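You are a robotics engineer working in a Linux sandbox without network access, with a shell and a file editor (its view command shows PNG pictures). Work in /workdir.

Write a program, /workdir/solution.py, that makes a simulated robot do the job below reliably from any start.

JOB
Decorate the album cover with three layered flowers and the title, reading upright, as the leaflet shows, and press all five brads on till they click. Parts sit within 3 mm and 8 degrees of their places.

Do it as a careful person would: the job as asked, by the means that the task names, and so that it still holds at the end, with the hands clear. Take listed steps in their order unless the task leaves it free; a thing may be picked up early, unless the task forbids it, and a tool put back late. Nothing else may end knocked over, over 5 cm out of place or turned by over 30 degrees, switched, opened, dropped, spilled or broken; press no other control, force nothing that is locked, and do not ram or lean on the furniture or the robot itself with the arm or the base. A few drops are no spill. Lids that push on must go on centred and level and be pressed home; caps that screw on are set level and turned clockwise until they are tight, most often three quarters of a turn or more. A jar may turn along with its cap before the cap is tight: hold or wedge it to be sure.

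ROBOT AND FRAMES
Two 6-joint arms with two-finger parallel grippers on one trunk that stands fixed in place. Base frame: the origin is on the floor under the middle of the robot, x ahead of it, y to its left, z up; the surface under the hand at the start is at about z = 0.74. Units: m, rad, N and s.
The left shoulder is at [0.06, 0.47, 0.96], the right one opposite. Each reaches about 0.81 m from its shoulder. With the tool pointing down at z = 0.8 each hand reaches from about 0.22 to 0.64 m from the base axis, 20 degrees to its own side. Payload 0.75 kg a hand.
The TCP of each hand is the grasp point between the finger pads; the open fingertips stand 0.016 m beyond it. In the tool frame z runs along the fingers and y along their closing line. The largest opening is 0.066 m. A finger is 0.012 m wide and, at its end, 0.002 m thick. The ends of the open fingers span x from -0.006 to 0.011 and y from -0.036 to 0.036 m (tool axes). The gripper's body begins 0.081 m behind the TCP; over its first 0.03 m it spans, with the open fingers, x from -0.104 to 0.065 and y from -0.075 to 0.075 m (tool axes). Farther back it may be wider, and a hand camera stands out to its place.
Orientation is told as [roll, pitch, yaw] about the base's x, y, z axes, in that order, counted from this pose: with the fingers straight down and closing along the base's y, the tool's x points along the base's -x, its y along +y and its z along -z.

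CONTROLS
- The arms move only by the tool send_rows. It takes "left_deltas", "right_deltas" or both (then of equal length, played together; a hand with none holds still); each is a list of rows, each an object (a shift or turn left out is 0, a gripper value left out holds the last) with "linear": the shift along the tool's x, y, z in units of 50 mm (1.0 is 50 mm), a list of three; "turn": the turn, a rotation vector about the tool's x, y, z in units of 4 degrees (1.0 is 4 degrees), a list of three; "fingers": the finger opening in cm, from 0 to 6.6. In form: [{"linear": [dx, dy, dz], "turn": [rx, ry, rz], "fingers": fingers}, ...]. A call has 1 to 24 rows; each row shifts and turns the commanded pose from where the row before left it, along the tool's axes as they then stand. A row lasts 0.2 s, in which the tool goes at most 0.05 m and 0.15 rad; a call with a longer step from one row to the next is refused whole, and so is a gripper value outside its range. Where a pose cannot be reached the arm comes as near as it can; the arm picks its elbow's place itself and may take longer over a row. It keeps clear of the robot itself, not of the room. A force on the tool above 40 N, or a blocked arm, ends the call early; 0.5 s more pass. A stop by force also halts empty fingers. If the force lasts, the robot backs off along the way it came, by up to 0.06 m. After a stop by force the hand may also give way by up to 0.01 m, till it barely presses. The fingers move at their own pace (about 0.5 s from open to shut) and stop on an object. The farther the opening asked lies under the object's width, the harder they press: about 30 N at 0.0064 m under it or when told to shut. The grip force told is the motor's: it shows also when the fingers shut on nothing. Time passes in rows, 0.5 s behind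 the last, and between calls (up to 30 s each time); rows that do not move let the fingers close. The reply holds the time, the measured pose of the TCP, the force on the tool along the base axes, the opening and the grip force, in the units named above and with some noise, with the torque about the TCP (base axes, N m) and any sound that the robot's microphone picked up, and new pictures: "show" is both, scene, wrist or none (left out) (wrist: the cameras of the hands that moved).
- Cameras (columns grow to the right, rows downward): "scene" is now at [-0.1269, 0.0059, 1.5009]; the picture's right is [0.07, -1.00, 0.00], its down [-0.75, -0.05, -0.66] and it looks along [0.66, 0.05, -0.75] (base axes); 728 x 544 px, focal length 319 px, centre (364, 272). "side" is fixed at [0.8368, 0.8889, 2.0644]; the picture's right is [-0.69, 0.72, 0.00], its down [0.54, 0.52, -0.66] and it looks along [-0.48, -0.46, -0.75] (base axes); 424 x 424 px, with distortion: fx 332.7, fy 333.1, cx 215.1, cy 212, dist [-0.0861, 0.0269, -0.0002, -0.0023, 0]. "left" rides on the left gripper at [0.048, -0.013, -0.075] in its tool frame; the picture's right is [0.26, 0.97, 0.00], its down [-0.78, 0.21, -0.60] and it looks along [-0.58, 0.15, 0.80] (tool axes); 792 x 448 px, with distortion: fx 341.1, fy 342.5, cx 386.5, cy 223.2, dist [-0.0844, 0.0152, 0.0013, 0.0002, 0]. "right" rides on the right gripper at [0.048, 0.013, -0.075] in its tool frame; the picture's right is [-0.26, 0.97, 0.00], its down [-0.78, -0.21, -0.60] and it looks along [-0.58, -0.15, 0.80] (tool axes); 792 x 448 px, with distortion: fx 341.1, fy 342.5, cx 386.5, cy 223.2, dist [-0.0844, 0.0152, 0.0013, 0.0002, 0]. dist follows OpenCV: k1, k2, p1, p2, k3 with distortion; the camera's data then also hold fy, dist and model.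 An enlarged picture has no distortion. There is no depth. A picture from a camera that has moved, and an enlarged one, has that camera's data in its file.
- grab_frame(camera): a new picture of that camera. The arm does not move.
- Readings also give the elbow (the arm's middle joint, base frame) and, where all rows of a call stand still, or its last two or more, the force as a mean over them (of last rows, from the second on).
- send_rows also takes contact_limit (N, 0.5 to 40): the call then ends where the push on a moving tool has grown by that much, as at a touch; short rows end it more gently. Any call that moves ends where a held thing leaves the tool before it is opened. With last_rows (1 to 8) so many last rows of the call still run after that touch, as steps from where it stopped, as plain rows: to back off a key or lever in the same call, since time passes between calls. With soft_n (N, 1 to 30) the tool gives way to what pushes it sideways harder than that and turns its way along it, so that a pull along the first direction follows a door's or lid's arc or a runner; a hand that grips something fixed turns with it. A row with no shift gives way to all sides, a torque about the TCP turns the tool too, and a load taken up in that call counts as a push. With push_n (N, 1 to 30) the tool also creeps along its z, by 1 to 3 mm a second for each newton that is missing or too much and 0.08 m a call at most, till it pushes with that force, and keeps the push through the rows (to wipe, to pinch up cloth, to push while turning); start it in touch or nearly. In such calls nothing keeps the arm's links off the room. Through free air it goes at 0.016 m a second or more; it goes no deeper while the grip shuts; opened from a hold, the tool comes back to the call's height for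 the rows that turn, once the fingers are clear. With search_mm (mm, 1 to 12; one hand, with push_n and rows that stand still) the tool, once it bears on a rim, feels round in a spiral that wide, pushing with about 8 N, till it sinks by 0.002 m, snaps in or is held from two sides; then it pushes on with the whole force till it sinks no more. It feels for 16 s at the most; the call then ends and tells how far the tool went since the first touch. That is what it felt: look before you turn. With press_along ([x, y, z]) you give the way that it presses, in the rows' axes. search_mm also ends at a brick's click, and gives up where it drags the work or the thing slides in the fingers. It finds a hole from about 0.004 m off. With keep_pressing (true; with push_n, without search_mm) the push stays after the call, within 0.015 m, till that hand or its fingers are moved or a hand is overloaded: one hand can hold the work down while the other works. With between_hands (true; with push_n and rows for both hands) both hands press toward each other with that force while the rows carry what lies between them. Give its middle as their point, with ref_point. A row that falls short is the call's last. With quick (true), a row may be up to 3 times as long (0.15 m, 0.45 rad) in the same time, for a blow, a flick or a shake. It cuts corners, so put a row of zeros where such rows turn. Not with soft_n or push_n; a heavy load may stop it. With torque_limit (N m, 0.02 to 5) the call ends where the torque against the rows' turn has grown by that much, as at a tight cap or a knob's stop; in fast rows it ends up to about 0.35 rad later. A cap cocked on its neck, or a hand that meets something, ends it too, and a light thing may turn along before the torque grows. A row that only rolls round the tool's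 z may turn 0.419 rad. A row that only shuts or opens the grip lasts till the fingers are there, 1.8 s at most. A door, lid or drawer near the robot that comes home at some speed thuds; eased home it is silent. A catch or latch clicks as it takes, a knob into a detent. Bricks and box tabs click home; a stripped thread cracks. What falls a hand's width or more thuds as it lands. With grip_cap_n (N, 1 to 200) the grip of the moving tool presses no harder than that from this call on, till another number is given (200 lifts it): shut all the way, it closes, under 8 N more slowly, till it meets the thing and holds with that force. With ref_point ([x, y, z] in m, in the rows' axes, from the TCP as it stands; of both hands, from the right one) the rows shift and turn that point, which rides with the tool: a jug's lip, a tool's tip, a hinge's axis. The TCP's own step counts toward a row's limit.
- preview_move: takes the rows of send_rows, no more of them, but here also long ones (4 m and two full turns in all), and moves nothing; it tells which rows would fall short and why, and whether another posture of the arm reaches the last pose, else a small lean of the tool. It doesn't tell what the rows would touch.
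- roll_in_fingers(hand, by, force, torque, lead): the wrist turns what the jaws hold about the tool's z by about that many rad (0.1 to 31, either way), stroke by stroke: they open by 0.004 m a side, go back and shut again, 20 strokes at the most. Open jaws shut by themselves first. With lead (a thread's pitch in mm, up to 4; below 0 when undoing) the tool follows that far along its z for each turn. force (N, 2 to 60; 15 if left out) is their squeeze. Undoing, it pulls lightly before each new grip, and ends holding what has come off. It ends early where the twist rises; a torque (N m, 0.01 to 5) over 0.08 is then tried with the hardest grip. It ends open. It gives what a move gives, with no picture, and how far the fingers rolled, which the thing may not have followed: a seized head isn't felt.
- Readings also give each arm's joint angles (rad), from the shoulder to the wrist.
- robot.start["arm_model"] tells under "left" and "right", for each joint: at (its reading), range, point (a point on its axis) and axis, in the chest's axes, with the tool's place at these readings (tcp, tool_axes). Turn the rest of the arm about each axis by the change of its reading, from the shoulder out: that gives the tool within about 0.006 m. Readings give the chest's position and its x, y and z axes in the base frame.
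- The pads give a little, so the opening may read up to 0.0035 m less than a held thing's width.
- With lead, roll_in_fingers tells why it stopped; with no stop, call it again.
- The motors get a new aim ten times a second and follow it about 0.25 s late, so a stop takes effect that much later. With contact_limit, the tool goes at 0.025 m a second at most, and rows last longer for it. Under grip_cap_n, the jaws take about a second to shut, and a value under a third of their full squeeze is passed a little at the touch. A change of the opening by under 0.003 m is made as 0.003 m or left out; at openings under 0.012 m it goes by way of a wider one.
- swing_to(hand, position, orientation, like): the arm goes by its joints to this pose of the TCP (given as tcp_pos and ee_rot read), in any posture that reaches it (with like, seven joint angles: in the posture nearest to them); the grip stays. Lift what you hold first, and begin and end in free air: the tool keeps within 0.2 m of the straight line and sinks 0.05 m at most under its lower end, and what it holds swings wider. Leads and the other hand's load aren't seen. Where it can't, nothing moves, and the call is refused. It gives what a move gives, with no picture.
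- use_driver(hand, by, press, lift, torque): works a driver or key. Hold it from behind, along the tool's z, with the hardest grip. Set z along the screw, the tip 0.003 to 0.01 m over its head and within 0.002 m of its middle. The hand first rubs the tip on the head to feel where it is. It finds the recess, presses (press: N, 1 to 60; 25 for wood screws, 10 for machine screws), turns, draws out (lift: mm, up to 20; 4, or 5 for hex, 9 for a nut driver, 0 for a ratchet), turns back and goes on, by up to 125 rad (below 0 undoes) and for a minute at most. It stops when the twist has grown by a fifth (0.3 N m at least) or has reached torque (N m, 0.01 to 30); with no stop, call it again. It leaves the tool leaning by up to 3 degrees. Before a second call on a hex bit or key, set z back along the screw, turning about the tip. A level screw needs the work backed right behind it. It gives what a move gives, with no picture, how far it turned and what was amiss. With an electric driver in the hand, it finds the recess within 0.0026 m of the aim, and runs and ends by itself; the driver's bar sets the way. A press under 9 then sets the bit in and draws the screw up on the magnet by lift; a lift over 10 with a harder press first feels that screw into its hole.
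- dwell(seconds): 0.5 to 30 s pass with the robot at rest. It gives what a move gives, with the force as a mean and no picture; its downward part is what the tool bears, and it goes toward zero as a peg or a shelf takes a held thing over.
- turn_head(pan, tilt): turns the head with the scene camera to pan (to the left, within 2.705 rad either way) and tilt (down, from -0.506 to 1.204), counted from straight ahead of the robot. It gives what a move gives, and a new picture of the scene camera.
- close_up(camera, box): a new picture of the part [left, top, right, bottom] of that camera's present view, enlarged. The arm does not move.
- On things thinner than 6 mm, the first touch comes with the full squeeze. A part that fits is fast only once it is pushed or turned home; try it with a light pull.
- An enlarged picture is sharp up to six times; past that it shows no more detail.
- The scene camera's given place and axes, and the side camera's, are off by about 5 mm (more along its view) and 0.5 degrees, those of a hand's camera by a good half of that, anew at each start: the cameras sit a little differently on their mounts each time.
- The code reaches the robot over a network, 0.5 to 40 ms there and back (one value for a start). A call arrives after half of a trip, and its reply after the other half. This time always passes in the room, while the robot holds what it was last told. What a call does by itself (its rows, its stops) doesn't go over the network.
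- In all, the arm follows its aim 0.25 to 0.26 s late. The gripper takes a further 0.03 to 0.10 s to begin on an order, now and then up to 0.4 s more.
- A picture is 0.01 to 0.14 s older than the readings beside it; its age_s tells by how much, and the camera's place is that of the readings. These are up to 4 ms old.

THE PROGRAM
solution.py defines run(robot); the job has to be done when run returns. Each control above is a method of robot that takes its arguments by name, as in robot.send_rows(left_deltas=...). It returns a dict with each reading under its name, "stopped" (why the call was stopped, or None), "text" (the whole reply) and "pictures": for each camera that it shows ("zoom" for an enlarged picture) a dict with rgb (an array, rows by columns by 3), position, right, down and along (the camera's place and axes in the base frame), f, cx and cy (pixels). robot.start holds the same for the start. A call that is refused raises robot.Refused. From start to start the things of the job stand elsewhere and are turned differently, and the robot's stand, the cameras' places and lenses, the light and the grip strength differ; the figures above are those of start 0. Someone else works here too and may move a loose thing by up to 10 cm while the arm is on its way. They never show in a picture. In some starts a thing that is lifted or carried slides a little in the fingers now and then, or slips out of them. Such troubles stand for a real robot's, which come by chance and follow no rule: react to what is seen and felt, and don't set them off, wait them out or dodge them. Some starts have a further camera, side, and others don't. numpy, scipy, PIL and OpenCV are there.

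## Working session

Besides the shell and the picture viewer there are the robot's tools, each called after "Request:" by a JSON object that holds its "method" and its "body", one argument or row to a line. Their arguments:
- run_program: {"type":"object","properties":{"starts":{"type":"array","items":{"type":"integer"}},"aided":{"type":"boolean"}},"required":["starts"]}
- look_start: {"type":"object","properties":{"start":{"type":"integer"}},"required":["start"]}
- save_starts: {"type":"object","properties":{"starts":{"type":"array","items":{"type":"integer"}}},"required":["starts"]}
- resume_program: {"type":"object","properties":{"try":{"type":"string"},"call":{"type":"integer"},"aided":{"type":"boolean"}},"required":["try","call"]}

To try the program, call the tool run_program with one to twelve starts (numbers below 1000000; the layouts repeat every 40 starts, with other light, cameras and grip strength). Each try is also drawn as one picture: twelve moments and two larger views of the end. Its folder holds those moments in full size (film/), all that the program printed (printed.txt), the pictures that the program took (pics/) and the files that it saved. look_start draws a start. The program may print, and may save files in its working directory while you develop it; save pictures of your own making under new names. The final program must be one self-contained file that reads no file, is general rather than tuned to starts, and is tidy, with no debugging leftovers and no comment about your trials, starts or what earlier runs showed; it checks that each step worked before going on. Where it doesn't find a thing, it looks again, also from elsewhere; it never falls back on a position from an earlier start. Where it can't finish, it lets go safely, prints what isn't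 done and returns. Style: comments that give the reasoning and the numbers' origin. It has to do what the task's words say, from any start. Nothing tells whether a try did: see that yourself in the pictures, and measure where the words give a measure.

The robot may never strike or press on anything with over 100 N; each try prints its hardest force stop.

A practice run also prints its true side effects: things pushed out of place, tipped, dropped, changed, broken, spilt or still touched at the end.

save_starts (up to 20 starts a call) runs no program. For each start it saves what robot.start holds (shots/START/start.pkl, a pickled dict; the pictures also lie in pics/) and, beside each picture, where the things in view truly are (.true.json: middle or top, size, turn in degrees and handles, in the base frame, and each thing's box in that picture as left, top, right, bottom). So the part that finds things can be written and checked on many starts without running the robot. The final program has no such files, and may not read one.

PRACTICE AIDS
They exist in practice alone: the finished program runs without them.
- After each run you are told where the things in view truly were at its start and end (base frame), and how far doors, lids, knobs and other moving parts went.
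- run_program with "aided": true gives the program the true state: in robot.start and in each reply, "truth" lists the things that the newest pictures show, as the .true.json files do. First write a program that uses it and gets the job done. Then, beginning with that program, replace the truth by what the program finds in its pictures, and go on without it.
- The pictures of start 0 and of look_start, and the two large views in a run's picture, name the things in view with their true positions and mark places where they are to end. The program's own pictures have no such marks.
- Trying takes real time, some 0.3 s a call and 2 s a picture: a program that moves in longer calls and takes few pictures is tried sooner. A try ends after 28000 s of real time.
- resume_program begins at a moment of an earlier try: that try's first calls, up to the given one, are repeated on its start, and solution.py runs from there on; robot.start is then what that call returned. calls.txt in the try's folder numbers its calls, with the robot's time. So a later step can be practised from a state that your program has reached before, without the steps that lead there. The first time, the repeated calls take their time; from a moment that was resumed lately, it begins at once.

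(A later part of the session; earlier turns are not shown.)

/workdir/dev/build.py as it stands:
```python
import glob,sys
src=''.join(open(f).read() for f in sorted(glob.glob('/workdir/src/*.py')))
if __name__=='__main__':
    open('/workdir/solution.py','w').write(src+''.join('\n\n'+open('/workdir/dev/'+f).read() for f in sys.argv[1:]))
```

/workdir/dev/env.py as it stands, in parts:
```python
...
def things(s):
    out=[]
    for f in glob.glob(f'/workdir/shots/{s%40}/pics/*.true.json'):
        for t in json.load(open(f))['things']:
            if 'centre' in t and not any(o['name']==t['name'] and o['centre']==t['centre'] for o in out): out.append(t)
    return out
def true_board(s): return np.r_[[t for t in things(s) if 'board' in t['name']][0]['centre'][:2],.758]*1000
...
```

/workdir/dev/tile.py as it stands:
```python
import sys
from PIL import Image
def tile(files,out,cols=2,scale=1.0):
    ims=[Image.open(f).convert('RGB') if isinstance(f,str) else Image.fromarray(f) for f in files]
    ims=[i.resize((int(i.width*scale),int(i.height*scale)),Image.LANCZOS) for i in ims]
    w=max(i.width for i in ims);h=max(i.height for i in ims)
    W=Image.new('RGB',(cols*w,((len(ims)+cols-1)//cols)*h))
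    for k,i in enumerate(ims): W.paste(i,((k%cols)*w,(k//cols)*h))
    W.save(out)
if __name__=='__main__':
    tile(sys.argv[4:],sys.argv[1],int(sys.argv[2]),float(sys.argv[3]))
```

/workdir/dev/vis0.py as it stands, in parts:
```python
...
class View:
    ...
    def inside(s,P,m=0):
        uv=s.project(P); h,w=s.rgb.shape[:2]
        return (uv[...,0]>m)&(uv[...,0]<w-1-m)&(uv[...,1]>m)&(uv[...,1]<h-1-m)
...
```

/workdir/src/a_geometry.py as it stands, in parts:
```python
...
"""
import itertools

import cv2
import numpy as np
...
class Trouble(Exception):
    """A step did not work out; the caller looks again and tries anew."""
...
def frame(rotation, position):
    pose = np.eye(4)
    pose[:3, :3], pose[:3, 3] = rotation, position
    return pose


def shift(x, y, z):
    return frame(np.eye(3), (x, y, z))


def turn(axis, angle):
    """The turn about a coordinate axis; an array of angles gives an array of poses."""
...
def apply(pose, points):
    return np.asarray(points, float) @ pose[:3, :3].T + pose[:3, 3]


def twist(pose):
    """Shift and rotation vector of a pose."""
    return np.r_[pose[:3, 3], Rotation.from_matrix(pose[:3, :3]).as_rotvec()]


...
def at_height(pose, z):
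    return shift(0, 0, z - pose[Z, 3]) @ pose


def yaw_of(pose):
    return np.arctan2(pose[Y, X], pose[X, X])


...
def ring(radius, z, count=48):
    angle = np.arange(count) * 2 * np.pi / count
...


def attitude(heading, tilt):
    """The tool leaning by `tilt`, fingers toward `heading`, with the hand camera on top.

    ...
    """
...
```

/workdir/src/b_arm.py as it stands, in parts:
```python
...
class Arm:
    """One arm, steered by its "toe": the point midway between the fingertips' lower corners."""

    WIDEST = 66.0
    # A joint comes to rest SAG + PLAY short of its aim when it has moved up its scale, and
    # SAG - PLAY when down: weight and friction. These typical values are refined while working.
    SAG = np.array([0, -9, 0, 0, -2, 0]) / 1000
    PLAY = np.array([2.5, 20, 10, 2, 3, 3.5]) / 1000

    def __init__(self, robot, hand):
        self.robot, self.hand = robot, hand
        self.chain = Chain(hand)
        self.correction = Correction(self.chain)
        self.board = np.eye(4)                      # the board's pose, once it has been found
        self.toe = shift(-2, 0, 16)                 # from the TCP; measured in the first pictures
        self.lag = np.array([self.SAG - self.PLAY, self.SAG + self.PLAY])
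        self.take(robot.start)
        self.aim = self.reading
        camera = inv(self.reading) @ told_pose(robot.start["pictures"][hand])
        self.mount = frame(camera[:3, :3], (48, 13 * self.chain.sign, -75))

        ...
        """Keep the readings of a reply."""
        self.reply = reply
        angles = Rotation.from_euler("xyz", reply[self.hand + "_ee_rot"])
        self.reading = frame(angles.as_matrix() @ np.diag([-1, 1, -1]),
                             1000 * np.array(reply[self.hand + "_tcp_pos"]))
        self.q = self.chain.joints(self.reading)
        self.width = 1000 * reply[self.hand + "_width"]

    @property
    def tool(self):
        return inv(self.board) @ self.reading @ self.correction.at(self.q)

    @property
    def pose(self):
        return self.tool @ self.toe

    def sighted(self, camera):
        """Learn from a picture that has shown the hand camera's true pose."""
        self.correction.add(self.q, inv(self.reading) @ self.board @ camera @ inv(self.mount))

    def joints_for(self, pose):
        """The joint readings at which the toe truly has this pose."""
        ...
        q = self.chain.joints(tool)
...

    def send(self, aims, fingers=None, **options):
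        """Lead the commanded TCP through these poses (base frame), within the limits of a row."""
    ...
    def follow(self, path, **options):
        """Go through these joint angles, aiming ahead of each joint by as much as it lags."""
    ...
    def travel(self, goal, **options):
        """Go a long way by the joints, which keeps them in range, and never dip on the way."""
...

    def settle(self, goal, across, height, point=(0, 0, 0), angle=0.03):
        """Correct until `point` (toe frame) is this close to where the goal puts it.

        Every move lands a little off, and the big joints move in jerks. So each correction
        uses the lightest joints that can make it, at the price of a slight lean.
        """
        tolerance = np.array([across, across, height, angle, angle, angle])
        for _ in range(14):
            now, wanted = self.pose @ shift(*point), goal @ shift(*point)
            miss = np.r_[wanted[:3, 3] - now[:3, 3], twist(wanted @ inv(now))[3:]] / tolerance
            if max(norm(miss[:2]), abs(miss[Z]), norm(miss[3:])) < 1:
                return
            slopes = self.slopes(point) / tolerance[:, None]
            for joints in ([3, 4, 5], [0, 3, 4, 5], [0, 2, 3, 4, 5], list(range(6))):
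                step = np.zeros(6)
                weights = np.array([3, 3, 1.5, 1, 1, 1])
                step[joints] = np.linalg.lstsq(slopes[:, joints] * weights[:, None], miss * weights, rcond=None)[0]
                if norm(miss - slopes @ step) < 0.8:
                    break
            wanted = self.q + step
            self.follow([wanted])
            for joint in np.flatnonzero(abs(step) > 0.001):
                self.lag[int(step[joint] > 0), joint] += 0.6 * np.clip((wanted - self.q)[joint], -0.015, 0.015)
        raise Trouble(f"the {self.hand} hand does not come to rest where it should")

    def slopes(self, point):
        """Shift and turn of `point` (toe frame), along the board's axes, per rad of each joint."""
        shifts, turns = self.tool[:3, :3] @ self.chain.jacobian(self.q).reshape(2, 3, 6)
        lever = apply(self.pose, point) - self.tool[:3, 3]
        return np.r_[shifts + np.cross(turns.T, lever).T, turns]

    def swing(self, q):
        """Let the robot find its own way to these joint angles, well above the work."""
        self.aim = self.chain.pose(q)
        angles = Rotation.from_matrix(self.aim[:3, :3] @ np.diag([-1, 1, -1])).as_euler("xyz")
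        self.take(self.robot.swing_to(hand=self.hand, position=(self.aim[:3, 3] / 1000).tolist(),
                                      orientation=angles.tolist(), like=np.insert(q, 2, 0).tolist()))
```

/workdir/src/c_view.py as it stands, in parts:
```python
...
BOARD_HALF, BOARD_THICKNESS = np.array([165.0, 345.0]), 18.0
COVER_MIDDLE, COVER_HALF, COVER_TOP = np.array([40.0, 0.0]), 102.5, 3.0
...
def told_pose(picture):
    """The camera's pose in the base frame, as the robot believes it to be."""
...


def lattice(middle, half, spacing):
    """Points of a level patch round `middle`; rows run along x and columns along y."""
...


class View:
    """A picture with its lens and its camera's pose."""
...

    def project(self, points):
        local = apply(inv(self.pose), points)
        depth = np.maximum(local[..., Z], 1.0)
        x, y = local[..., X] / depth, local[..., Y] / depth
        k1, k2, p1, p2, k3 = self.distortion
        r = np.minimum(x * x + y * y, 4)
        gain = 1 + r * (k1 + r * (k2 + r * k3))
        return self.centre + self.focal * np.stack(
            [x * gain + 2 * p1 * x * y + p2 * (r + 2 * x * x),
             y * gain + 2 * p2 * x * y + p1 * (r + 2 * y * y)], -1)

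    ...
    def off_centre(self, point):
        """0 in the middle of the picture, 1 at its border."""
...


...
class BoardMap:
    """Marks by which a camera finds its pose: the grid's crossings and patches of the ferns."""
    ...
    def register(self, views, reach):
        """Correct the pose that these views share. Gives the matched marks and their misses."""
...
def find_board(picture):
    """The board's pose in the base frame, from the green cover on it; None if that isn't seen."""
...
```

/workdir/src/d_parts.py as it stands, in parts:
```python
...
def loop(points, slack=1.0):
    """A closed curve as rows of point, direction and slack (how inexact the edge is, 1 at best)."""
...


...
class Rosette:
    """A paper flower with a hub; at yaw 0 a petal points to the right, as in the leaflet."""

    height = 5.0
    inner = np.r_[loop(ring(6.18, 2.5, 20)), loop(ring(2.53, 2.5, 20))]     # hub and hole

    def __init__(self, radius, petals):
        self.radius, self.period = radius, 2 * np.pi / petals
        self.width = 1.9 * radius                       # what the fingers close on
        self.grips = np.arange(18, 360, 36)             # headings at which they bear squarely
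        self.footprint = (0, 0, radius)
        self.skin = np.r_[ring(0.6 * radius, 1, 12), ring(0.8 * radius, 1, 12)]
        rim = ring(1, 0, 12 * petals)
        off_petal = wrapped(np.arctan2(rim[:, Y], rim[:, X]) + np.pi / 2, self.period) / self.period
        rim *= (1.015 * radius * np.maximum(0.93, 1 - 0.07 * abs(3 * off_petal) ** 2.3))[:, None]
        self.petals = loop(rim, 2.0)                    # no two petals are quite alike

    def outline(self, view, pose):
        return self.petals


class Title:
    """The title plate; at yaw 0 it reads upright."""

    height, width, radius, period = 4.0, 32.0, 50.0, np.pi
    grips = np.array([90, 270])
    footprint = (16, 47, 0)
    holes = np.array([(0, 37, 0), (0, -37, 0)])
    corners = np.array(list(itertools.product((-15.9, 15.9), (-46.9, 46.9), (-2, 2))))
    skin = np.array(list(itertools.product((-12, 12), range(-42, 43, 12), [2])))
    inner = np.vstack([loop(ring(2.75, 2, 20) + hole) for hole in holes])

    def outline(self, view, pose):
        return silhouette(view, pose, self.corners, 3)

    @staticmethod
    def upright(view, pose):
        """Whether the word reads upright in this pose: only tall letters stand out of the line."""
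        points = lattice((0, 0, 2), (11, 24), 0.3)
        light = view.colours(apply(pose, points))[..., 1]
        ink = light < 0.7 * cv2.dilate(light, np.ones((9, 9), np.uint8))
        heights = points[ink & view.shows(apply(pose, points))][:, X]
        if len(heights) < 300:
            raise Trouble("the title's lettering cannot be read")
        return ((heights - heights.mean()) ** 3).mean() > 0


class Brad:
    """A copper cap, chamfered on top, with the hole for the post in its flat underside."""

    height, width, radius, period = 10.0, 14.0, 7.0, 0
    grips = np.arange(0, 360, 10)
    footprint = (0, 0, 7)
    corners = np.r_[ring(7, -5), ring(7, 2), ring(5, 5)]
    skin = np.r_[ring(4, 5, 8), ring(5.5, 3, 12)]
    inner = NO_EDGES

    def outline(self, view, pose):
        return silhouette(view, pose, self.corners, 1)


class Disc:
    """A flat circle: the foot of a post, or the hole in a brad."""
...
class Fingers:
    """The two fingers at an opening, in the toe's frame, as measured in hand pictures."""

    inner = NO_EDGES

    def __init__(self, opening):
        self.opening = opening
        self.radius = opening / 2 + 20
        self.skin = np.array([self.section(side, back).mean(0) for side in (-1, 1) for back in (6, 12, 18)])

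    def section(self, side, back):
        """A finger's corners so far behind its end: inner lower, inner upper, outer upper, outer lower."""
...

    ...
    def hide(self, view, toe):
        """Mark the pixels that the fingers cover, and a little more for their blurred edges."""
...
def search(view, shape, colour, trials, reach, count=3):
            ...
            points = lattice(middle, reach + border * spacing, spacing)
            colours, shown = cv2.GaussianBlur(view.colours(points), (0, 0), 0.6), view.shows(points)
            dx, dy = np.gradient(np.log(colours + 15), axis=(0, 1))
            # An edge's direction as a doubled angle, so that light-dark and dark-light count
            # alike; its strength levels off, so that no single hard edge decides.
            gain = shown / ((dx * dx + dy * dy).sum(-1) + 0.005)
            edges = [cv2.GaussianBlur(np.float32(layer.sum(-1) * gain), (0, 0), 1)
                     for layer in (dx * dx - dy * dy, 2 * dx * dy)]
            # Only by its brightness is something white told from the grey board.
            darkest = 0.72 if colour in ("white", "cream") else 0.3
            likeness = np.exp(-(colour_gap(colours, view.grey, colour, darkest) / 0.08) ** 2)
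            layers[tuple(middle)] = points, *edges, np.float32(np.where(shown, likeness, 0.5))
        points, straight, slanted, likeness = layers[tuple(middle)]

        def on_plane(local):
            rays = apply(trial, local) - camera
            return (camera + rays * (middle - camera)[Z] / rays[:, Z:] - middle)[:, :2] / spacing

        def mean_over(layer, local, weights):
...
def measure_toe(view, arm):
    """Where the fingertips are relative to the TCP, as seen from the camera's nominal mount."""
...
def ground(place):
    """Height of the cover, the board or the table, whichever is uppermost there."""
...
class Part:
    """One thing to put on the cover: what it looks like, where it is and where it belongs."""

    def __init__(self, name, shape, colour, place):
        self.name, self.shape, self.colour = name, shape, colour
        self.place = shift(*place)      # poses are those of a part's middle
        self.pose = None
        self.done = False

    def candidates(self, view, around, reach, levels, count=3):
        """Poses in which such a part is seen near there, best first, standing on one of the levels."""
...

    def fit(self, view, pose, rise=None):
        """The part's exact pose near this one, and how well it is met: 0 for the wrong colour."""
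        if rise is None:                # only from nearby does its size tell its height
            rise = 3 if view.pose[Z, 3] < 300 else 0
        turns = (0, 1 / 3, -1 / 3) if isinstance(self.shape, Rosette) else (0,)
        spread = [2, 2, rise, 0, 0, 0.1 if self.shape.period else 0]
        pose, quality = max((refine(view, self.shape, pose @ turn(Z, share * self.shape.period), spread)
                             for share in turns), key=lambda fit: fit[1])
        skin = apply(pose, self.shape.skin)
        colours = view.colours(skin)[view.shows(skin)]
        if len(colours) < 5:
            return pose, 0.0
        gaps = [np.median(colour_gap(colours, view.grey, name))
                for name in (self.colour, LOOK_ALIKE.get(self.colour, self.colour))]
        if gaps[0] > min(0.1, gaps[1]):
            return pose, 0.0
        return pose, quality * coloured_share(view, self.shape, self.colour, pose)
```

View /workdir/view/a.png

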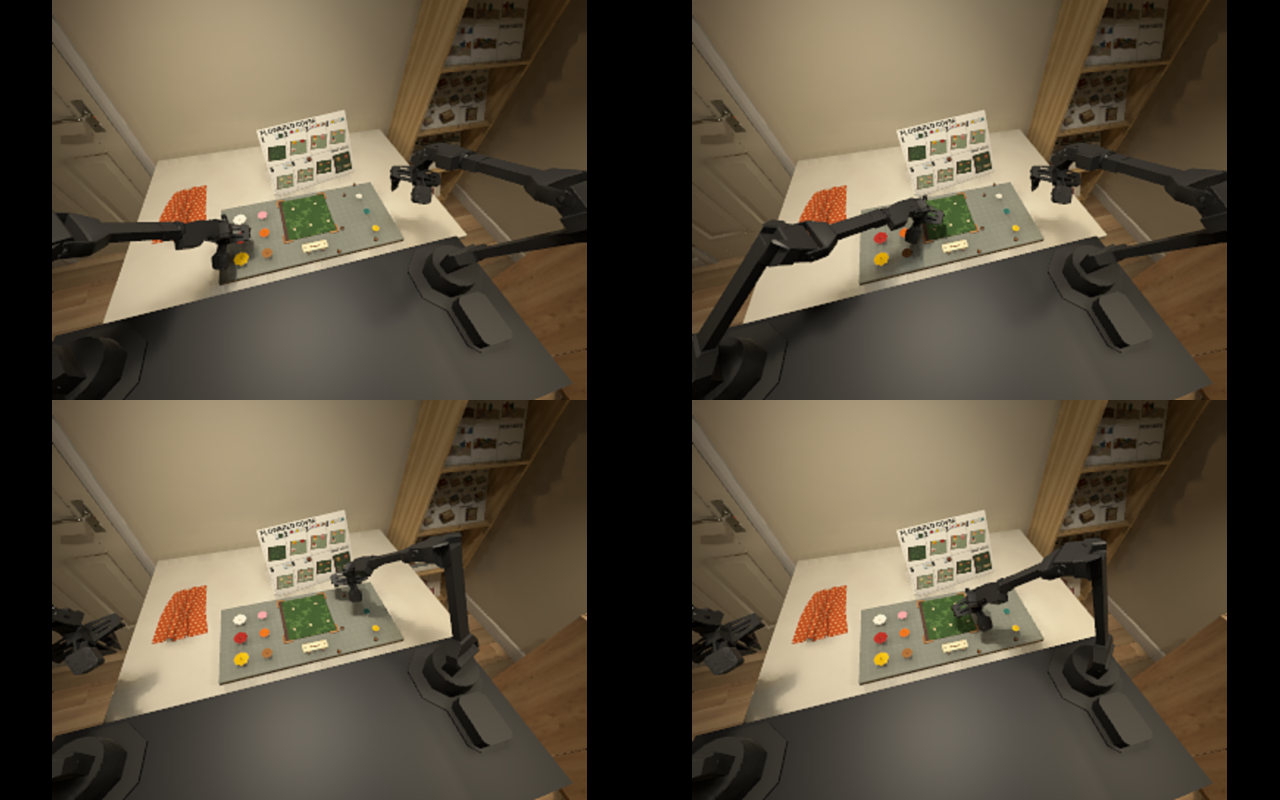

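```bash
cd /workdir && python - <<'E'
s=open('src/a_geometry.py').read()
s=s.replace("    return np.arctan2(pose[Y, X], pose[X, X])","    return np.arctan2(-pose[X, Y], pose[Y, Y])")
s=s.replace("import itertools\n","import itertools\nfrom collections import namedtuple\n")
open('src/a_geometry.py','w').write(s)

s=open('src/b_arm.py').read()
s=s.replace('''    # A joint comes to rest SAG + PLAY short of its aim when it has moved up its scale, and
    # SAG - PLAY when down: weight and friction. These typical values are refined while working.
    SAG = np.array([0, -9, 0, 0, -2, 0]) / 1000
    PLAY = np.array([2.5, 20, 10, 2, 3, 3.5]) / 1000
''','''    PARKED = np.array([0.1, -0.35, 2.3, 0, 1.0, -2.6])      # beside the head camera's view of the board
    # Weight and friction hold each joint this far short of its aim, after it has moved down its
    # scale and after it has moved up. These typical values are refined while working.
    LAG = np.array([[-3, -48, -13, -2, -5, -3.5], [3, -4, 4, 2, 1, 3.5]]) / 1000
    STIFFNESS = np.array([130, 230, 230, 80, 140, 10]) * 1000.0         # N mm per rad
''')
s=s.replace("self.lag = np.array([self.SAG - self.PLAY, self.SAG + self.PLAY])","self.lag = self.LAG.copy()")
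a=s.index("    def settle("); b=s.index("    def slopes(")
s=s[:a]+'''    def settle(self, goal, across, height, angle=0.03, point=(0, 0, 0), above=0.0):
        """Correct until `point` (toe frame) is this close to where the goal puts it.

        With `above`, it stops so much higher, on the arc along which `sink` leads to the goal.
        Every move lands a little off, and the big joints move in jerks. So each correction
        uses the lightest joints that can make it, at the price of a slight lean.
        """
        tolerance = np.array([across, across, height, angle, angle, angle])
        weights = np.array([3, 3, 1.5, 1, 1, 1])
        shear = np.eye(6)
        if above:
            arc = self.slopes(point)[:, 1]
            shear[:2, Z] = -arc[:2] / arc[Z]
        for _ in range(25):
            now, wanted = self.pose @ shift(*point), goal @ shift(*point)
            miss = shear @ np.r_[wanted[:3, 3] - now[:3, 3], twist(wanted @ inv(now))[3:]]
            miss = (miss + (0, 0, above, 0, 0, 0)) / tolerance
            if max(norm(miss[:2]), abs(miss[Z]), norm(miss[3:])) < 1:
                return
            slopes = shear @ self.slopes(point) / tolerance[:, None]
            for joints in ([3, 4, 5], [0, 3, 4, 5], [0, 2, 3, 4, 5], list(range(6))):
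                step = np.zeros(6)
                step[joints] = np.linalg.pinv(slopes[:, joints] * weights[:, None]) @ (miss * weights)
                if norm(miss - slopes @ step) < 0.8:
                    break
            wanted = self.q + step
            self.follow([wanted])
            for joint in np.flatnonzero(abs(step) > 0.001):
                self.lag[int(step[joint] > 0), joint] += 0.4 * np.clip((wanted - self.q)[joint], -0.015, 0.015)
            play = self.LAG[1] - self.LAG[0]
            self.lag = np.clip(self.lag, self.LAG - play, self.LAG + play)
        raise Trouble(f"the {self.hand} hand does not come to rest where it should")

    def sink(self, depth, **options):
        """Lower the hand by the shoulder alone: the other joints stay put and add no errors."""
        step = np.eye(6)[1] * -depth / self.slopes((0, 0, 0))[Z, 1]
        self.follow([self.q + share * step for share in (0.25, 0.5, 0.75, 1)], **options)

    def press(self, force):
        """Push straight down. Each joint gets the lead that its share of the force takes; a
        lower aim alone would make the soft arm shove forward as well."""
        lead = -force * self.slopes((0, 0, 0))[Z] / self.STIFFNESS
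        self.follow([self.q + share * lead for share in np.linspace(0.2, 1, 8)])

'''+s[b:]
a=s.index("    def swing(")
s=s[:a]+'''    def park(self):
        """Let the robot find its own way to the side, from well above the work."""
        if abs(self.q - self.PARKED).max() < 0.2:
            return
        if self.pose[Z, 3] < 90:
            self.line(at_height(self.pose, 100))
        self.aim = self.chain.pose(self.PARKED)
        angles = Rotation.from_matrix(self.aim[:3, :3] @ np.diag([-1, 1, -1])).as_euler("xyz")
        self.take(self.robot.swing_to(hand=self.hand, position=(self.aim[:3, 3] / 1000).tolist(),
                                      orientation=angles.tolist(), like=np.insert(self.PARKED, 2, 0).tolist()))
'''
open('src/b_arm.py','w').write(s)

s=open('src/d_parts.py').read()
s=s.replace('''            # Only by its brightness is something white told from the grey board.
            darkest = 0.72 if colour in ("white", "cream") else 0.3
''','''            # White is told from the grey board by its brightness, except in the hand's shadow.
            darkest = 0.72 if colour in ("white", "cream") and not view.near else 0.3
''')
s=s.replace("rise = 3 if view.pose[Z, 3] < 300 else 0","rise = 3 if view.near else 0")
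s=s.replace('''    def __init__(self, name, shape, colour, place):
        self.name, self.shape, self.colour = name, shape, colour
        self.place = shift(*place)      # poses are those of a part's middle
''','''    def __init__(self, name, shape, colour, place, tip):
        self.name, self.shape, self.colour = name, shape, colour
        self.place = place              # poses are those of a part's middle
        self.tip = tip                  # the height of its post
''')
s=s.replace('''    def fit(self, view, pose, rise=None):
        """The part's exact pose near this one, and how well it is met: 0 for the wrong colour."""
        if rise is None:                # only from nearby does its size tell its height
            rise = 3 if view.near else 0
''','''    def fit(self, view, pose, rise=0):
        """The part's exact pose near this one, and how well it is met: 0 for the wrong colour."""
''')
open('src/d_parts.py','w').write(s)
s=open('src/c_view.py').read()
s=s.replace('''    def project(self, points):''','''    @property
    def near(self):
        return self.pose[Z, 3] < 300

    def project(self, points):''',1)
open('src/c_view.py','w').write(s)
E
cat > src/e_plan.py <<'E'


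# ---------------------------------------------------------------------------------------------
# Choosing the hand and the grip
# ---------------------------------------------------------------------------------------------

HOVER = 48.0                            # the toe's height on the way: 20 over a finished flower
TILTS = np.array([0, 8, 15, 20, 25, 30, 35, 40, 43, 46, 49, -48])
# A brad taken at the first of these tilts and set down at the second has made a quarter turn.
OVERTURNING = list(TILTS).index(40), list(TILTS).index(-48)

STANDS = list(itertools.product((80, -10, -100), (265, 175, -250)))
STAND_TOP, PIN_TOP = 12.0, 16.0
TITLE_REST, TITLE_REST_TOP = (-115, 0), 10.0
DECK_EDGE, DECK_TOP = 180.0, 835.0      # the plate that bears the arms, in the base frame

Block = namedtuple("Block", "pose half_x half_y rounding top")
Move = namedtuple("Move", "cost arm take put station")


def fixtures(board):
    """What stands in the hand's way at all times, as upright blocks."""
    blocks = [Block(shift(0, 0, 0), 2000, 2000, 0, -BOARD_THICKNESS),
              Block(shift(0, 0, 0), *BOARD_HALF, 0, 0),
              Block(shift(*COVER_MIDDLE, 0), COVER_HALF, COVER_HALF, 0, COVER_TOP),
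              Block(inv(board), DECK_EDGE, 700, 0, DECK_TOP - board[Z, 3])]
    blocks += [Block(shift(*TITLE_REST, 0) @ shift(0, y, 0), 22, 3, 0, TITLE_REST_TOP) for y in (-28, 28)]
    for stand in STANDS:
        blocks += [Block(shift(*stand, 0), 0, 0, 6, STAND_TOP), Block(shift(*stand, 0), 0, 0, 2, PIN_TOP)]
    for quarter in range(4):            # each corner of the cover lies in a bracket
        corner = shift(*COVER_MIDDLE, 0) @ turn(Z, quarter * np.pi / 2) @ shift(COVER_HALF, COVER_HALF, 0)
        blocks += [Block(corner @ shift(4, -11, 0), 4, 19, 0, 8), Block(corner @ shift(-11, 4, 0), 19, 4, 0, 8)]
    return blocks


def clearance(points, blocks):
    """How far the points along the last but one axis stay from all blocks; below 0 inside."""
    least = np.full(points.shape[:-2], 99.0)
    for block in blocks:
        beyond = abs(apply(inv(block.pose), points)[..., :2]) - (block.half_x, block.half_y)
        level = norm(np.maximum(beyond, 0), axis=-1) + np.minimum(beyond.max(-1), 0) - block.rounding
        least = np.minimum(least, np.maximum(level, points[..., Z] - block.top).min(-1))
    return least


def hand_points(opening):
    """Points on the fingers, and on the gripper's rail, camera and bracket, in the toe's frame."""
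    fingers = Fingers(opening)
    sections = [fingers.section(side, back) for side in (-1, 1) for back in (0, 4, 8, 12, 17, 23, 30, 38)]
    walls = [np.linspace(a, b, 4)[:3] for corners in sections for a, b in zip(corners, np.roll(corners, 1, 0))]
    body = [*itertools.product((-25, 25), (-75, 75), (-97, -127)),
            *itertools.product((-102, 67), range(-24, 25, 12), (-97, -112, -127))]
    return np.vstack(walls), np.array(body, float)


def shortfall(value, least, ample):
    """A cost that grows from 0 at `ample` to 1 at `least`, and forbids what is less."""
    return np.where(value < least, np.inf, np.maximum((ample - value) / (ample - least), 0) ** 2)


class Station:
    """A pose in which a part may rest, with the cost of each heading and tilt of the hand there."""

    def __init__(self, shape, pose, arms, blocks, toe_height=None):
        self.pose = pose
        self.overturned = int(round(1 - pose[Z, Z]))            # in quarter turns
        self.round = shape.period == 0 and self.overturned != 1
        headings = np.degrees(yaw_of(pose)) + (np.arange(0, 360, 90) if self.overturned == 1 else shape.grips)
        x, y, z = pose[:3, 3]
        if toe_height is None:
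            toe_height = max(z - shape.grip_depth, ground(pose[:3, 3]) + 1.2)
        # The part sits in the middle of the fingers' 10 mm ends; leaning, just ahead of their low corner.
        leans = np.array([shift(tilt / 9 - 5, 0, 0) @ attitude(0, tilt) for tilt in TILTS])
        self.toes = shift(x, y, toe_height) @ turn(Z, np.radians(headings))[:, None] @ leans

        fingers, body = (points @ np.swapaxes(self.toes[..., :3, :3], -1, -2) + self.toes[..., None, :3, 3]
                         for points in hand_points(shape.width + 7))
        near = [block for block in blocks
                if block.top > toe_height - 0.5 and clearance(pose[None, :3, 3], [block]) < 75]
        # The leaflet stands behind the board and behind any stray brad, leaning back by 1 in 3.
        leaflet = (max(BOARD_HALF[X] + 25, x + 20) + (body[..., Z] + BOARD_THICKNESS) / 3 - body[..., X]).min(-1)
        crowding = (12 * shortfall(clearance(fingers, near), -1, 6) + 6 * shortfall(clearance(body, blocks), 2, 15)
                    + 6 * shortfall(leaflet, -5, 15) + ((abs(TILTS) - 28) / 20) ** 2)
        self.joints, self.costs = {}, {}
        for arm in arms:
            q = arm.chain.joints(arm.board @ self.toes @ inv(arm.toe))
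            self.joints[arm] = q
            self.costs[arm] = (crowding + 8 * shortfall(q[..., 2], 0.3, 0.8)        # straight at 0.2
                               + 4 * shortfall(q[..., 4], 0.2, 0.5)                 # the rolls line up at 0
                               + 4 * shortfall(2.2 - q[..., 4], 0.1, 0.5)           # ends of the ranges
                               + 4 * shortfall(3.054 - abs(q[..., 5]), 0.08, 0.2)
                               + 0.5 * q[..., 3] ** 2)


def best_move(start, end, arms, from_here=False):
    """The cheapest way to carry a part between two stations in one grip; its cost may be infinite."""
    moves = []
    for arm in arms:
        take = start.costs[arm] + from_here * 0.3 * np.sqrt(norm(start.joints[arm] - arm.q, axis=-1))
        if start.overturned == end.overturned:
            tilts = (np.flatnonzero(TILTS >= 0),) * 2
            allowed = start.round | np.eye(len(take), dtype=bool)
        else:                           # the end that points away from the hand goes down
            tilts = [OVERTURNING[0]], [OVERTURNING[1]]
            allowed = np.outer(*[station.round | (np.arange(len(station.toes)) == 0) for station in (start, end)])
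            allowed &= start.overturned == end.overturned + 1
        roll = abs(start.joints[arm][:, None, tilts[0], 5] - end.joints[arm][None, :, tilts[1], 5])
        cost = 3 + take[:, None, tilts[0]] + end.costs[arm][None, :, tilts[1]] + 0.2 * roll
        cost[~allowed] = np.inf
        i, j, k = np.unravel_index(cost.argmin(), cost.shape)
        moves.append(Move(cost[i, j, k], arm, start.toes[i, tilts[0][k]], end.toes[j, tilts[1][k]], end))
    return min(moves, key=lambda move: move.cost)


def relay_stations(part, arms, blocks):
    """Free, flat spots to set the part down on the way: one for either hand and one for both."""
    spots = lattice((0, 0, 0), BOARD_HALF - 45, 10).reshape(-1, 3)
    spots[:, Z] = [ground(spot) for spot in spots]
    needed = part.shape.radius + 25
    edge = abs(abs(spots[:, :2] - COVER_MIDDLE).max(1) - COVER_HALF)
    room = clearance(spots[:, None], [block for block in blocks if block.top > COVER_TOP])
    spots = spots[(room > needed) & (edge > needed - 15)]
    distances = np.array([norm((apply(arm.board, spots) - arm.chain.shoulder)[:, :2], axis=1) for arm in arms])
    awkward = abs(distances - 450)
    stations = []
    for spot in spots[np.unique([*awkward.argmin(1), awkward.max(0).argmin()])]:
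        poses = [shift(*spot) @ shift(0, 0, part.shape.height / 2) @ turn(Z, yaw)
                 for yaw in (np.arange(12) * np.pi / 6 if part.shape.period else [0])]
        if part.pose[Z, Z] < 0.5:
            poses.append(poses[0] @ turn(Y, np.pi))
            poses += [shift(*spot) @ shift(0, 0, part.shape.radius) @ turn(Z, yaw) @ turn(Y, -np.pi / 2)
                      for yaw in np.arange(12) * np.pi / 6]
        stations += [Station(part.shape, pose, arms, blocks) for pose in poses]
    return stations


def next_move(part, arms, blocks):
    """The first move of the cheapest way to the part's place. Mostly it is the only one; a part
    out of one hand's reach is relayed, and a brad that lies overturned is stood up."""
    start = Station(part.shape, part.pose, arms, blocks)
    end = Station(part.shape, part.place, arms, blocks)
    direct = best_move(start, end, arms, True)
    if direct.cost < 9:
        return direct
    stations = relay_stations(part, arms, blocks)
    remaining = {station: best_move(station, end, arms).cost for station in stations}
    best = direct
    while remaining and min(remaining.values()) + 3 < best.cost:          # Dijkstra, from the goal back
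        station = min(remaining, key=remaining.get)
        cost = remaining.pop(station)
        move = best_move(start, station, arms, True)
        best = min(best, move._replace(cost=move.cost + cost), key=lambda move: move.cost)
        for other in remaining:
            remaining[other] = min(remaining[other], best_move(other, station, arms).cost + cost)
    if np.isinf(best.cost):
        raise Trouble(f"no hand gets at the {part.name}")
    return best
E
cat > src/f_job.py <<'E'


# ---------------------------------------------------------------------------------------------
# The job
# ---------------------------------------------------------------------------------------------

# From the leaflet: about where each flower's post is, and its colours from the bottom up.
FLOWERS = [((90, 45), ("yellow", "orange", "white")),
           ((95, -55), ("red", "pink", "yellow")),
           ((-15, 58), ("white", "brown", "teal"))]
TITLE_POSTS = [(-10, -8), (-10, -82)]
FLOWER_TIP, TITLE_TIP = 22.0, 12.0
LAYERS = {"large": Rosette(26, 8), "medium": Rosette(19.6, 7), "small": Rosette(14, 6)}


class Job:
    def __init__(self, robot):
        self.robot = robot
        self.arms = [Arm(robot, hand) for hand in ("left", "right")]
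        self.board = self.map = self.overview = None
        self.parts, self.posts = [], []

    # ----- Looking -----

    def zoom(self, points):
        """An enlarged picture of the head camera that holds these points."""
        pixels, size = self.overview.project(points), self.overview.size
        half = (np.ptp(pixels, axis=0) / size).max() * size / 2
        middle = np.clip((pixels.min(0) + pixels.max(0)) / 2, half, size - half)
        box = np.r_[middle - half, middle + half].round().astype(int).tolist()
        picture = self.robot.close_up(camera="scene", box=box)["pictures"]["zoom"]
        view = View(picture, self.overview.pose)
        return view

    def tiles(self):
        for arm in self.arms:
            arm.park()
        return [self.zoom(np.array(list(itertools.product(xs, ys, [0]))))
                for ys in ((100, 360), (-135, 135), (-360, -100)) for xs in ((-175, 35), (5, 215))]

    def map_board(self):
        for arm in self.arms:
            arm.park()
        picture = self.robot.grab_frame(camera="scene")["pictures"]["scene"]
        self.board = find_board(picture)
        for arm in self.arms:
            arm.board = self.board
        self.overview = View(picture, inv(self.board) @ told_pose(picture))
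        views = self.tiles()
        self.map = BoardMap(views)
        self.overview.pose = views[0].pose
        return views

    def find_post(self, views, near, tip):
        foot = Part("post", Disc(5.65), "cream", shift(*near, COVER_TOP), tip)
        view = min(views, key=lambda view: view.off_centre(foot.place[:3, 3]))
        found = foot.candidates(view, near, 15, [COVER_TOP])
        if not found:
            raise Trouble("a post is not where the leaflet shows it")
        self.posts.append(Block(found[0][0], 0, 0, 2.5, tip))
        return found[0][0]

    def list_parts(self, views):
        """The parts in the leaflet's order: layer by layer, then the title, then the brads."""
        posts = [self.find_post(views, near, FLOWER_TIP) for near, _ in FLOWERS]
        for layer, (size, shape) in enumerate(LAYERS.items()):
            for post, (_, colours) in zip(posts, FLOWERS):
                self.parts.append(Part(f"{size} {colours[layer]} rosette", shape, colours[layer],
                                       post @ shift(0, 0, (layer + 0.5) * shape.height), FLOWER_TIP))
        left, right = (self.find_post(views, near, TITLE_TIP) for near in TITLE_POSTS)
        along = (left - right)[:3, 3]
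        place = (left + right) / 2 @ turn(Z, np.arctan2(-along[X], along[Y])) @ shift(0, 0, Title.height / 2)
        self.parts.append(Part("title", Title(), "cream", place, TITLE_TIP))
        seats = ([(post @ shift(0, 0, len(LAYERS) * Rosette.height), FLOWER_TIP) for post in posts]
                 + [(post @ shift(0, 0, Title.height), TITLE_TIP) for post in (left, right)])
        for number, (seat, tip) in enumerate(seats, 1):
            self.parts.append(Part(f"brad {number}", Brad(), "copper", seat @ shift(0, 0, Brad.height / 2), tip))

    def survey(self, views):
        """Find all parts that are still loose."""
        brads = []
        for part in self.parts:
            if part.done:
                continue
            levels = [STAND_TOP] if isinstance(part.shape, Rosette) else [TITLE_REST_TOP] if isinstance(part.shape, Title) else [0]
            if not (isinstance(part.shape, Brad) and brads):
                found = []
                for view in views:
                    ray = view.pose[:3, :3] @ np.r_[(view.size / 2 - view.centre) / view.focal, 1]
                    found += part.candidates(view, view.pose[:3, 3] - ray * view.pose[Z, 3] / ray[Z], 140, levels,
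                                             8 if isinstance(part.shape, Brad) else 2)
                found.sort(key=lambda fit: -fit[1])
            found = [fit for fit in found if not any(norm(fit[0][:2, 3] - pose[:2, 3]) < 8 for pose in brads)]
            part.pose = found[0][0] if found else None
            if found and isinstance(part.shape, Brad):
                brads.append(part.pose)

    def look(self, arm, **options):
        """A picture from the hand at rest, matched to the map; the arm learns from it where it is."""
        arm.send([arm.aim], show="wrist", **options)
        view = View(arm.reply["pictures"][arm.hand], arm.tool @ arm.mount)
        first = not arm.correction.sightings
        if not first:
            Fingers(arm.width).hide(view, arm.pose)
        self.map.register([view], 45 if first else 11)
        arm.sighted(view.pose)
        if first:
            arm.toe = measure_toe(view, arm)[0]
        return view

    # ----- Handling -----

    def blocks(self, moved):
        return fixtures(self.board) + self.posts + [
            Block(part.pose, *part.shape.footprint, part.pose[Z, 3] + part.shape.height / 2)
            for part in self.parts if part is not moved and part.pose is not None
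            and not (part.done and clearance(moved.place[None, :3, 3] * (1, 1, 0), [Block(part.pose, *part.shape.footprint, 9)]) < 0)]

    def bring(self, arm, toe, **options):
        """Bring a hand over the toe pose, with the other hand out of the way."""
        for other in self.arms:
            if other is not arm:
                other.park()
        if not arm.correction.sightings:
            # The first sighting needs the ferns, which unlike the grid don't repeat.
            spot = np.array([0, -40 * arm.chain.sign, 75])
            outward = apply(self.board, spot) - arm.chain.shoulder
            heading = np.degrees(np.arctan2(outward[Y], outward[X])) - 25 * arm.chain.sign
            arm.travel(shift(*spot) @ attitude(heading, 30), fingers=Arm.WIDEST)
            self.look(arm)
        arm.travel(at_height(toe, HOVER), **options)

    def pick(self, part):
        move = next_move(part, self.arms, self.blocks(part))
        arm = move.arm
        NOTE('move', name=part.name, cost=move.cost, hand=arm.hand, take=move.take, put=move.put)
        self.bring(arm, move.take, fingers=part.shape.width + 12)
        view = self.look(arm)
        found = part.candidates(view, part.pose[:3, 3], 10, [part.pose[Z, 3] - part.shape.height / 2])
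        if not found:
            raise Trouble(f"the {part.name} is no longer where it was seen")
        grip = inv(part.pose) @ move.take
        part.pose = found[0][0]
        NOTE('found', name=part.name, pic=view.index, cam=view.pose, pose=part.pose, quality=found[0][1])
        take = part.pose @ grip
        arm.line(shift(0, 0, 14) @ take, fingers=part.shape.width + 8)
        arm.settle(shift(0, 0, 12) @ take, 2, 4)
        arm.line(shift(0, 0, 1.5) @ take, step=3)
        arm.settle(take, 0.8, 1.0)
        before = arm.pose
        view = self.look(arm, fingers=0, grip_cap_n=part.shape.squeeze)
        pose, quality = part.fit(view, part.pose)
        NOTE('gripped', name=part.name, pic=view.index, cam=view.pose, pose=pose, quality=quality, free=part.fit(view, pose, 3), before=before, toe=arm.pose, take=take, width=arm.width)
        held = inv(arm.pose) @ pose
        arm.sink(-7)
        arm.line(at_height(arm.pose, HOVER))
        target = frame((move.put @ inv(grip))[:3, :3], move.station.pose[:3, 3])
        return arm, held, target

    def measure_held(self, arm, part, held):
        view = self.look(arm)
        pose, quality = part.fit(view, arm.pose @ held)
        NOTE('held', name=part.name, pic=view.index, cam=view.pose, pose=pose, quality=quality, free=part.fit(view, pose, 3), change=twist(inv(arm.pose @ held) @ pose), width=arm.width, place=part.place)
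        return inv(arm.pose) @ pose

    def put_on_post(self, arm, part, held, target):
        half = part.shape.height / 2
        self.bring(arm, target @ inv(held))
        held = self.measure_held(arm, part, held)
        arm.line(at_height(target, part.tip + half + 6) @ inv(held), step=6)
        for _ in range(5):
            held = self.measure_held(arm, part, held)
            arm.settle(at_height(target, part.tip + half - 0.5) @ inv(held), 0.5, 1.2, 0.012 if isinstance(part.shape, Title) else 0.03,
                       apply(held, (0, 0, -half)), above=3.5)
            above = arm.pose @ held
            arm.sink(9)
            NOTE('sunk', name=part.name, above=above, pose=arm.pose @ held, place=part.place, tip=part.tip + half)
            self.measure_held(arm, part, held)
            if (arm.pose @ held)[Z, 3] < part.tip + half - 1.5:
                break
            arm.sink(-6)
        else:
            raise Trouble(f"the {part.name} does not go onto its post")
        if isinstance(part.shape, Brad):
            for force in (8, 14, 20, 26, 32):
                arm.press(force)
                text = arm.reply["text"]
                self.measure_held(arm, part, held)
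                if "click" in text:
                    break
        else:
            goal = shift(0, 0, 4) @ target @ inv(held)
            if goal[Z, 3] < arm.pose[Z, 3] - 1:
                arm.line(goal, step=2)
        arm.send([arm.aim], fingers=part.shape.width + 10)
        arm.sink(-8)
        arm.line(at_height(arm.pose, HOVER))
        view = self.look(arm)
        pose, quality = part.fit(view, part.place)
        NOTE('placed', name=part.name, pic=view.index, cam=view.pose, pose=pose, quality=quality, free=part.fit(view, pose, 3), place=part.place)
        part.pose, part.done = pose, True

    def work(self):
        views = self.map_board()
        self.list_parts(views)
        self.survey(views)
        NOTE('survey', parts=[(p.name, p.pose, p.place) for p in self.parts], pics=[v.index for v in views], pose=views[0].pose, B=self.board)
        for part in self.parts:
            arm, held, target = self.pick(part)
            self.put_on_post(arm, part, held, target)
        self.tiles()


def run(robot):
    Job(robot).work()
E
python - <<'E'
s=open('/workdir/src/d_parts.py').read()
s=s.replace("    height = 5.0\n    inner = np.r_[loop(ring(6.18","    height, grip_depth, squeeze = 5.0, 3.2, 10\n    inner = np.r_[loop(ring(6.18")
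s=s.replace("    grips = np.array([90, 270])","    grip_depth, squeeze = 2.7, 12\n    grips = np.array([90, 270])")
s=s.replace("    grips = np.arange(0, 360, 10)","    grip_depth, squeeze = 2.4, 60\n    grips = np.arange(0, 360, 10)")
open('/workdir/src/d_parts.py','w').write(s)
E
cat > dev/t10.py <<'E'
from env import *
import sys
def NOTE(*a,**k): pass
def fake(s):
    st=pickle.load(open(f'/workdir/shots/{s}/start.pkl','rb')); J=Job(type('F',(),{'start':st})); J.board=shift(*true_board(s))
    for a in J.arms: a.board=J.board; a.q=Arm.PARKED
    def fp(v,near,tip): p=shift(*near,3); J.posts.append(Block(p,0,0,2.5,tip)); return p
    J.find_post=fp; J.list_parts(None)
    P={f'{n} {c} rosette':(x,y,14.5) for n,y,cs in(('large',265,'white red yellow'),('medium',175,'pink orange brown'),('small',-250,'white teal yellow')) for x,c in zip((80,-10,-100),cs.split())}; P['title']=(-115,0,12)
    br=[t for t in things(s) if 'brad' in t['name']]
    for p in J.parts:
        if p.name in P: p.pose=shift(*P[p.name])
        elif br: t=br.pop(); p.pose=shift(*(np.array(t['centre'])*1000-true_board(s)))@turn(Y,-np.radians(round(t.get('tilt',0)/90)*90))
    return J
def ht(T):
    return round(np.degrees(np.arctan2(T[0,1],-T[1,1]))),round(np.degrees(np.arcsin(T[2,0])))
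if __name__=='__main__':
  for s in map(int,sys.argv[1:]):
    J=fake(s); print('start',s,J.board[:2,3])
    for p in J.parts:
        if p.pose is None: continue
        line=f'  {p.name:22s}{p.pose[:3,3]}'
        for k in range(6):
            t=time.time()
            try: m=next_move(p,J.arms,J.blocks(p))
            except Trouble as e: line+=' '+str(e); break
            line+=f' | {m.cost:.1f} {m.arm.hand[0]} {ht(m.take)}>{ht(m.put)} {time.time()-t:.1f}s'; p.pose=m.station.pose; m.arm.q=m.arm.joints_for(m.put)
            if p.pose is p.place: break
            line+=str(p.pose[:2,3])
        p.done=True; p.pose=p.place; print(line)
E
python dev/t10.py 0 4 22 15
```

```text
start 0 [465.  30.]
  large yellow rosette  [-100.   265.    14.5] | 4.2 l (-90, 25)>(-90, 25) 0.1s
  large red rosette     [-10.  265.   14.5] | 5.9 l (-54, 35)>(-54, 35) 0.1s
  large white rosette   [ 80.  265.   14.5] | 3.7 l (-126, 25)>(-126, 25) 0.1s
  medium orange rosette [-10.  175.   14.5] | 3.7 l (-90, 25)>(-90, 25) 0.1s
  medium pink rosette   [ 80.  175.   14.5] | 4.9 l (-54, 35)>(-54, 35) 0.1s
  medium brown rosette  [-100.   175.    14.5] | 3.8 l (-126, 25)>(-126, 25) 0.1s
  small white rosette   [  80.  -250.    14.5] | 8.9 r (54, 43)>(54, 43) 0.1s
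  small yellow rosette  [-100.  -250.    14.5] | 6.3 r (90, 35)>(90, 35) 0.1s
  small teal rosette    [ -10.  -250.    14.5] | 4.5 r (90, 35)>(90, 35) 0.1s
  title                 [-115.    0.   12.] | 3.5 r (90, 25)>(90, 25) 0.0s
  brad 1                [ 112. -186.    5.] | 6.6 r (70, 25)>(90, 25) 0.7s[-120.  -70.] | 3.5 l (-70, 25)>(-50, 25) 0.2s
  brad 2                [ -73. -209.    5.] | 3.9 r (140, 30)>(70, 30) 0.2s
  brad 3                [-142. -186.    5.] | 3.7 l (-80, 30)>(-70, 30) 0.2s
  brad 4                [ 184. -215.  -13.] | 16.9 r (0, 20)>(10, 20) 1.6s[-110. -160.] | 11.0 l (-40, 40)>(30, -48) 1.6s[-110.  100.] | 5.4 r (30, 40)>(-70, -48) 0.2s
  brad 5                [ -17. -181.    5.] | 3.7 r (-50, 25)>(-40, 25) 0.2s
start 4 [515.  80.]
  large yellow rosette  [-100.   265.    14.5] | 4.9 l (-54, 20)>(-54, 20) 0.1s
  large red rosette     [-10.  265.   14.5] | 5.5 l (-54, 35)>(-54, 35) 0.1s
  large white rosette   [ 80.  265.   14.5] | 3.7 l (-54, 25)>(-54, 25) 0.1s
  medium orange rosette [-10.  175.   14.5] | 3.7 l (-54, 25)>(-54, 25) 0.1s
  medium pink rosette   [ 80.  175.   14.5] | 4.8 l (-54, 35)>(-54, 35) 0.1s
  medium brown rosette  [-100.   175.    14.5] | 3.8 l (-126, 25)>(-126, 25) 0.1s
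  small white rosette   [  80.  -250.    14.5] | 7.0 r (18, 25)>(18, 25) 1.6s[-120.  -90.] | 3.9 l (-18, 25)>(-18, 25) 0.1s
  small yellow rosette  [-100.  -250.    14.5] | 8.1 r (-54, 25)>(-24, 25) 1.6s[-120.  -90.] | 4.8 l (12, 40)>(-18, 40) 0.1s
  small teal rosette    [ -10.  -250.    14.5] | 6.9 r (-54, 25)>(-24, 25) 1.4s[-120.  -90.] | 3.7 l (12, 25)>(-18, 25) 0.1s
  title                 [-115.    0.   12.] | 4.0 l (-90, 25)>(-90, 25) 0.0s
  brad 1                [-163. -280.    5.] | 5.8 l (-60, 43)>(20, 43) 0.2s
  brad 2                [-113. -292.    5.] | 6.3 r (140, 46)>(50, 46) 0.2s
start 22 [565.  30.]
  large yellow rosette  [-100.   265.    14.5] | 11.0 l (-54, 35)>(-54, 35) 1.4s
  large red rosette     [-10.  265.   14.5] no hand gets at the large red rosette
  large white rosette   [ 80.  265.   14.5] | 3.5 l (-54, 25)>(-54, 25) 0.1s
  medium orange rosette [-10.  175.   14.5] | 7.3 l (-54, 40)>(-54, 40) 0.1s
  medium pink rosette   [ 80.  175.   14.5] no hand gets at the medium pink rosette
  medium brown rosette  [-100.   175.    14.5] | 3.8 l (-90, 25)>(-90, 25) 0.1s
  small white rosette   [  80.  -250.    14.5] | 9.7 r (18, 35)>(48, 35) 1.7s[-120.   90.] | 5.4 l (12, 40)>(-18, 40) 0.1s
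  small yellow rosette  [-100.  -250.    14.5] | 16.3 r (54, 46)>(54, 46) 1.6s
  small teal rosette    [ -10.  -250.    14.5] | 8.1 r (126, 35)>(66, 35) 1.4s[-120.   90.] | 4.0 l (-150, 25)>(-90, 25) 0.1s
  title                 [-115.    0.   12.] | 5.9 r (90, 35)>(90, 35) 0.0s
  brad 1                [-127.  -75.    5.] | 4.9 l (0, 40)>(-20, 40) 0.2s
  brad 2                [-153. -236.    5.] | 9.0 r (110, 46)>(50, 46) 0.2s
  brad 3                [ -14. -226.    5.] | 8.9 r (100, 43)>(60, 43) 0.2s
  brad 4                [ 116. -157.    5.] | 4.5 r (20, 35)>(30, 35) 0.2s
  brad 5                [ -82. -146.    5.] | 3.5 r (20, 25)>(10, 25) 0.2s
start 15 [ 415. -120.]
  large yellow rosette  [-100.   265.    14.5] | 4.1 r (90, 25)>(90, 25) 0.1s
  large red rosette     [-10.  265.   14.5] | 8.0 r (90, 35)>(90, 35) 0.1s
  large white rosette   [ 80.  265.   14.5] | 3.6 l (-18, 25)>(-18, 25) 0.1s
  medium orange rosette [-10.  175.   14.5] | 3.6 r (90, 25)>(90, 25) 0.1s
  medium pink rosette   [ 80.  175.   14.5] | 5.9 r (90, 35)>(90, 35) 0.1s
  medium brown rosette  [-100.   175.    14.5] | 3.6 r (126, 25)>(126, 25) 0.1s
  small white rosette   [  80.  -250.    14.5] | 3.7 r (90, 25)>(90, 25) 0.1s
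  small yellow rosette  [-100.  -250.    14.5] | 3.8 r (126, 25)>(126, 25) 0.1s
  small teal rosette    [ -10.  -250.    14.5] | 3.6 r (162, 25)>(162, 25) 0.1s
  title                 [-115.    0.   12.] | 3.5 r (-90, 30)>(-90, 30) 0.0s
  brad 1                [ 110. -192.    5.] | 3.6 r (-100, 25)>(-30, 25) 0.2s
  brad 2                [ 163. -261.    5.] | 3.6 r (-50, 25)>(-30, 25) 0.2s
  brad 3                [ -60. -126.    5.] | 4.0 r (100, 25)>(150, 25) 0.2s
```

```bash
cd /workdir && python dev/build.py rec.py && python -c "import ast;ast.parse(open('solution.py').read())"
```

```text
(no output)
```

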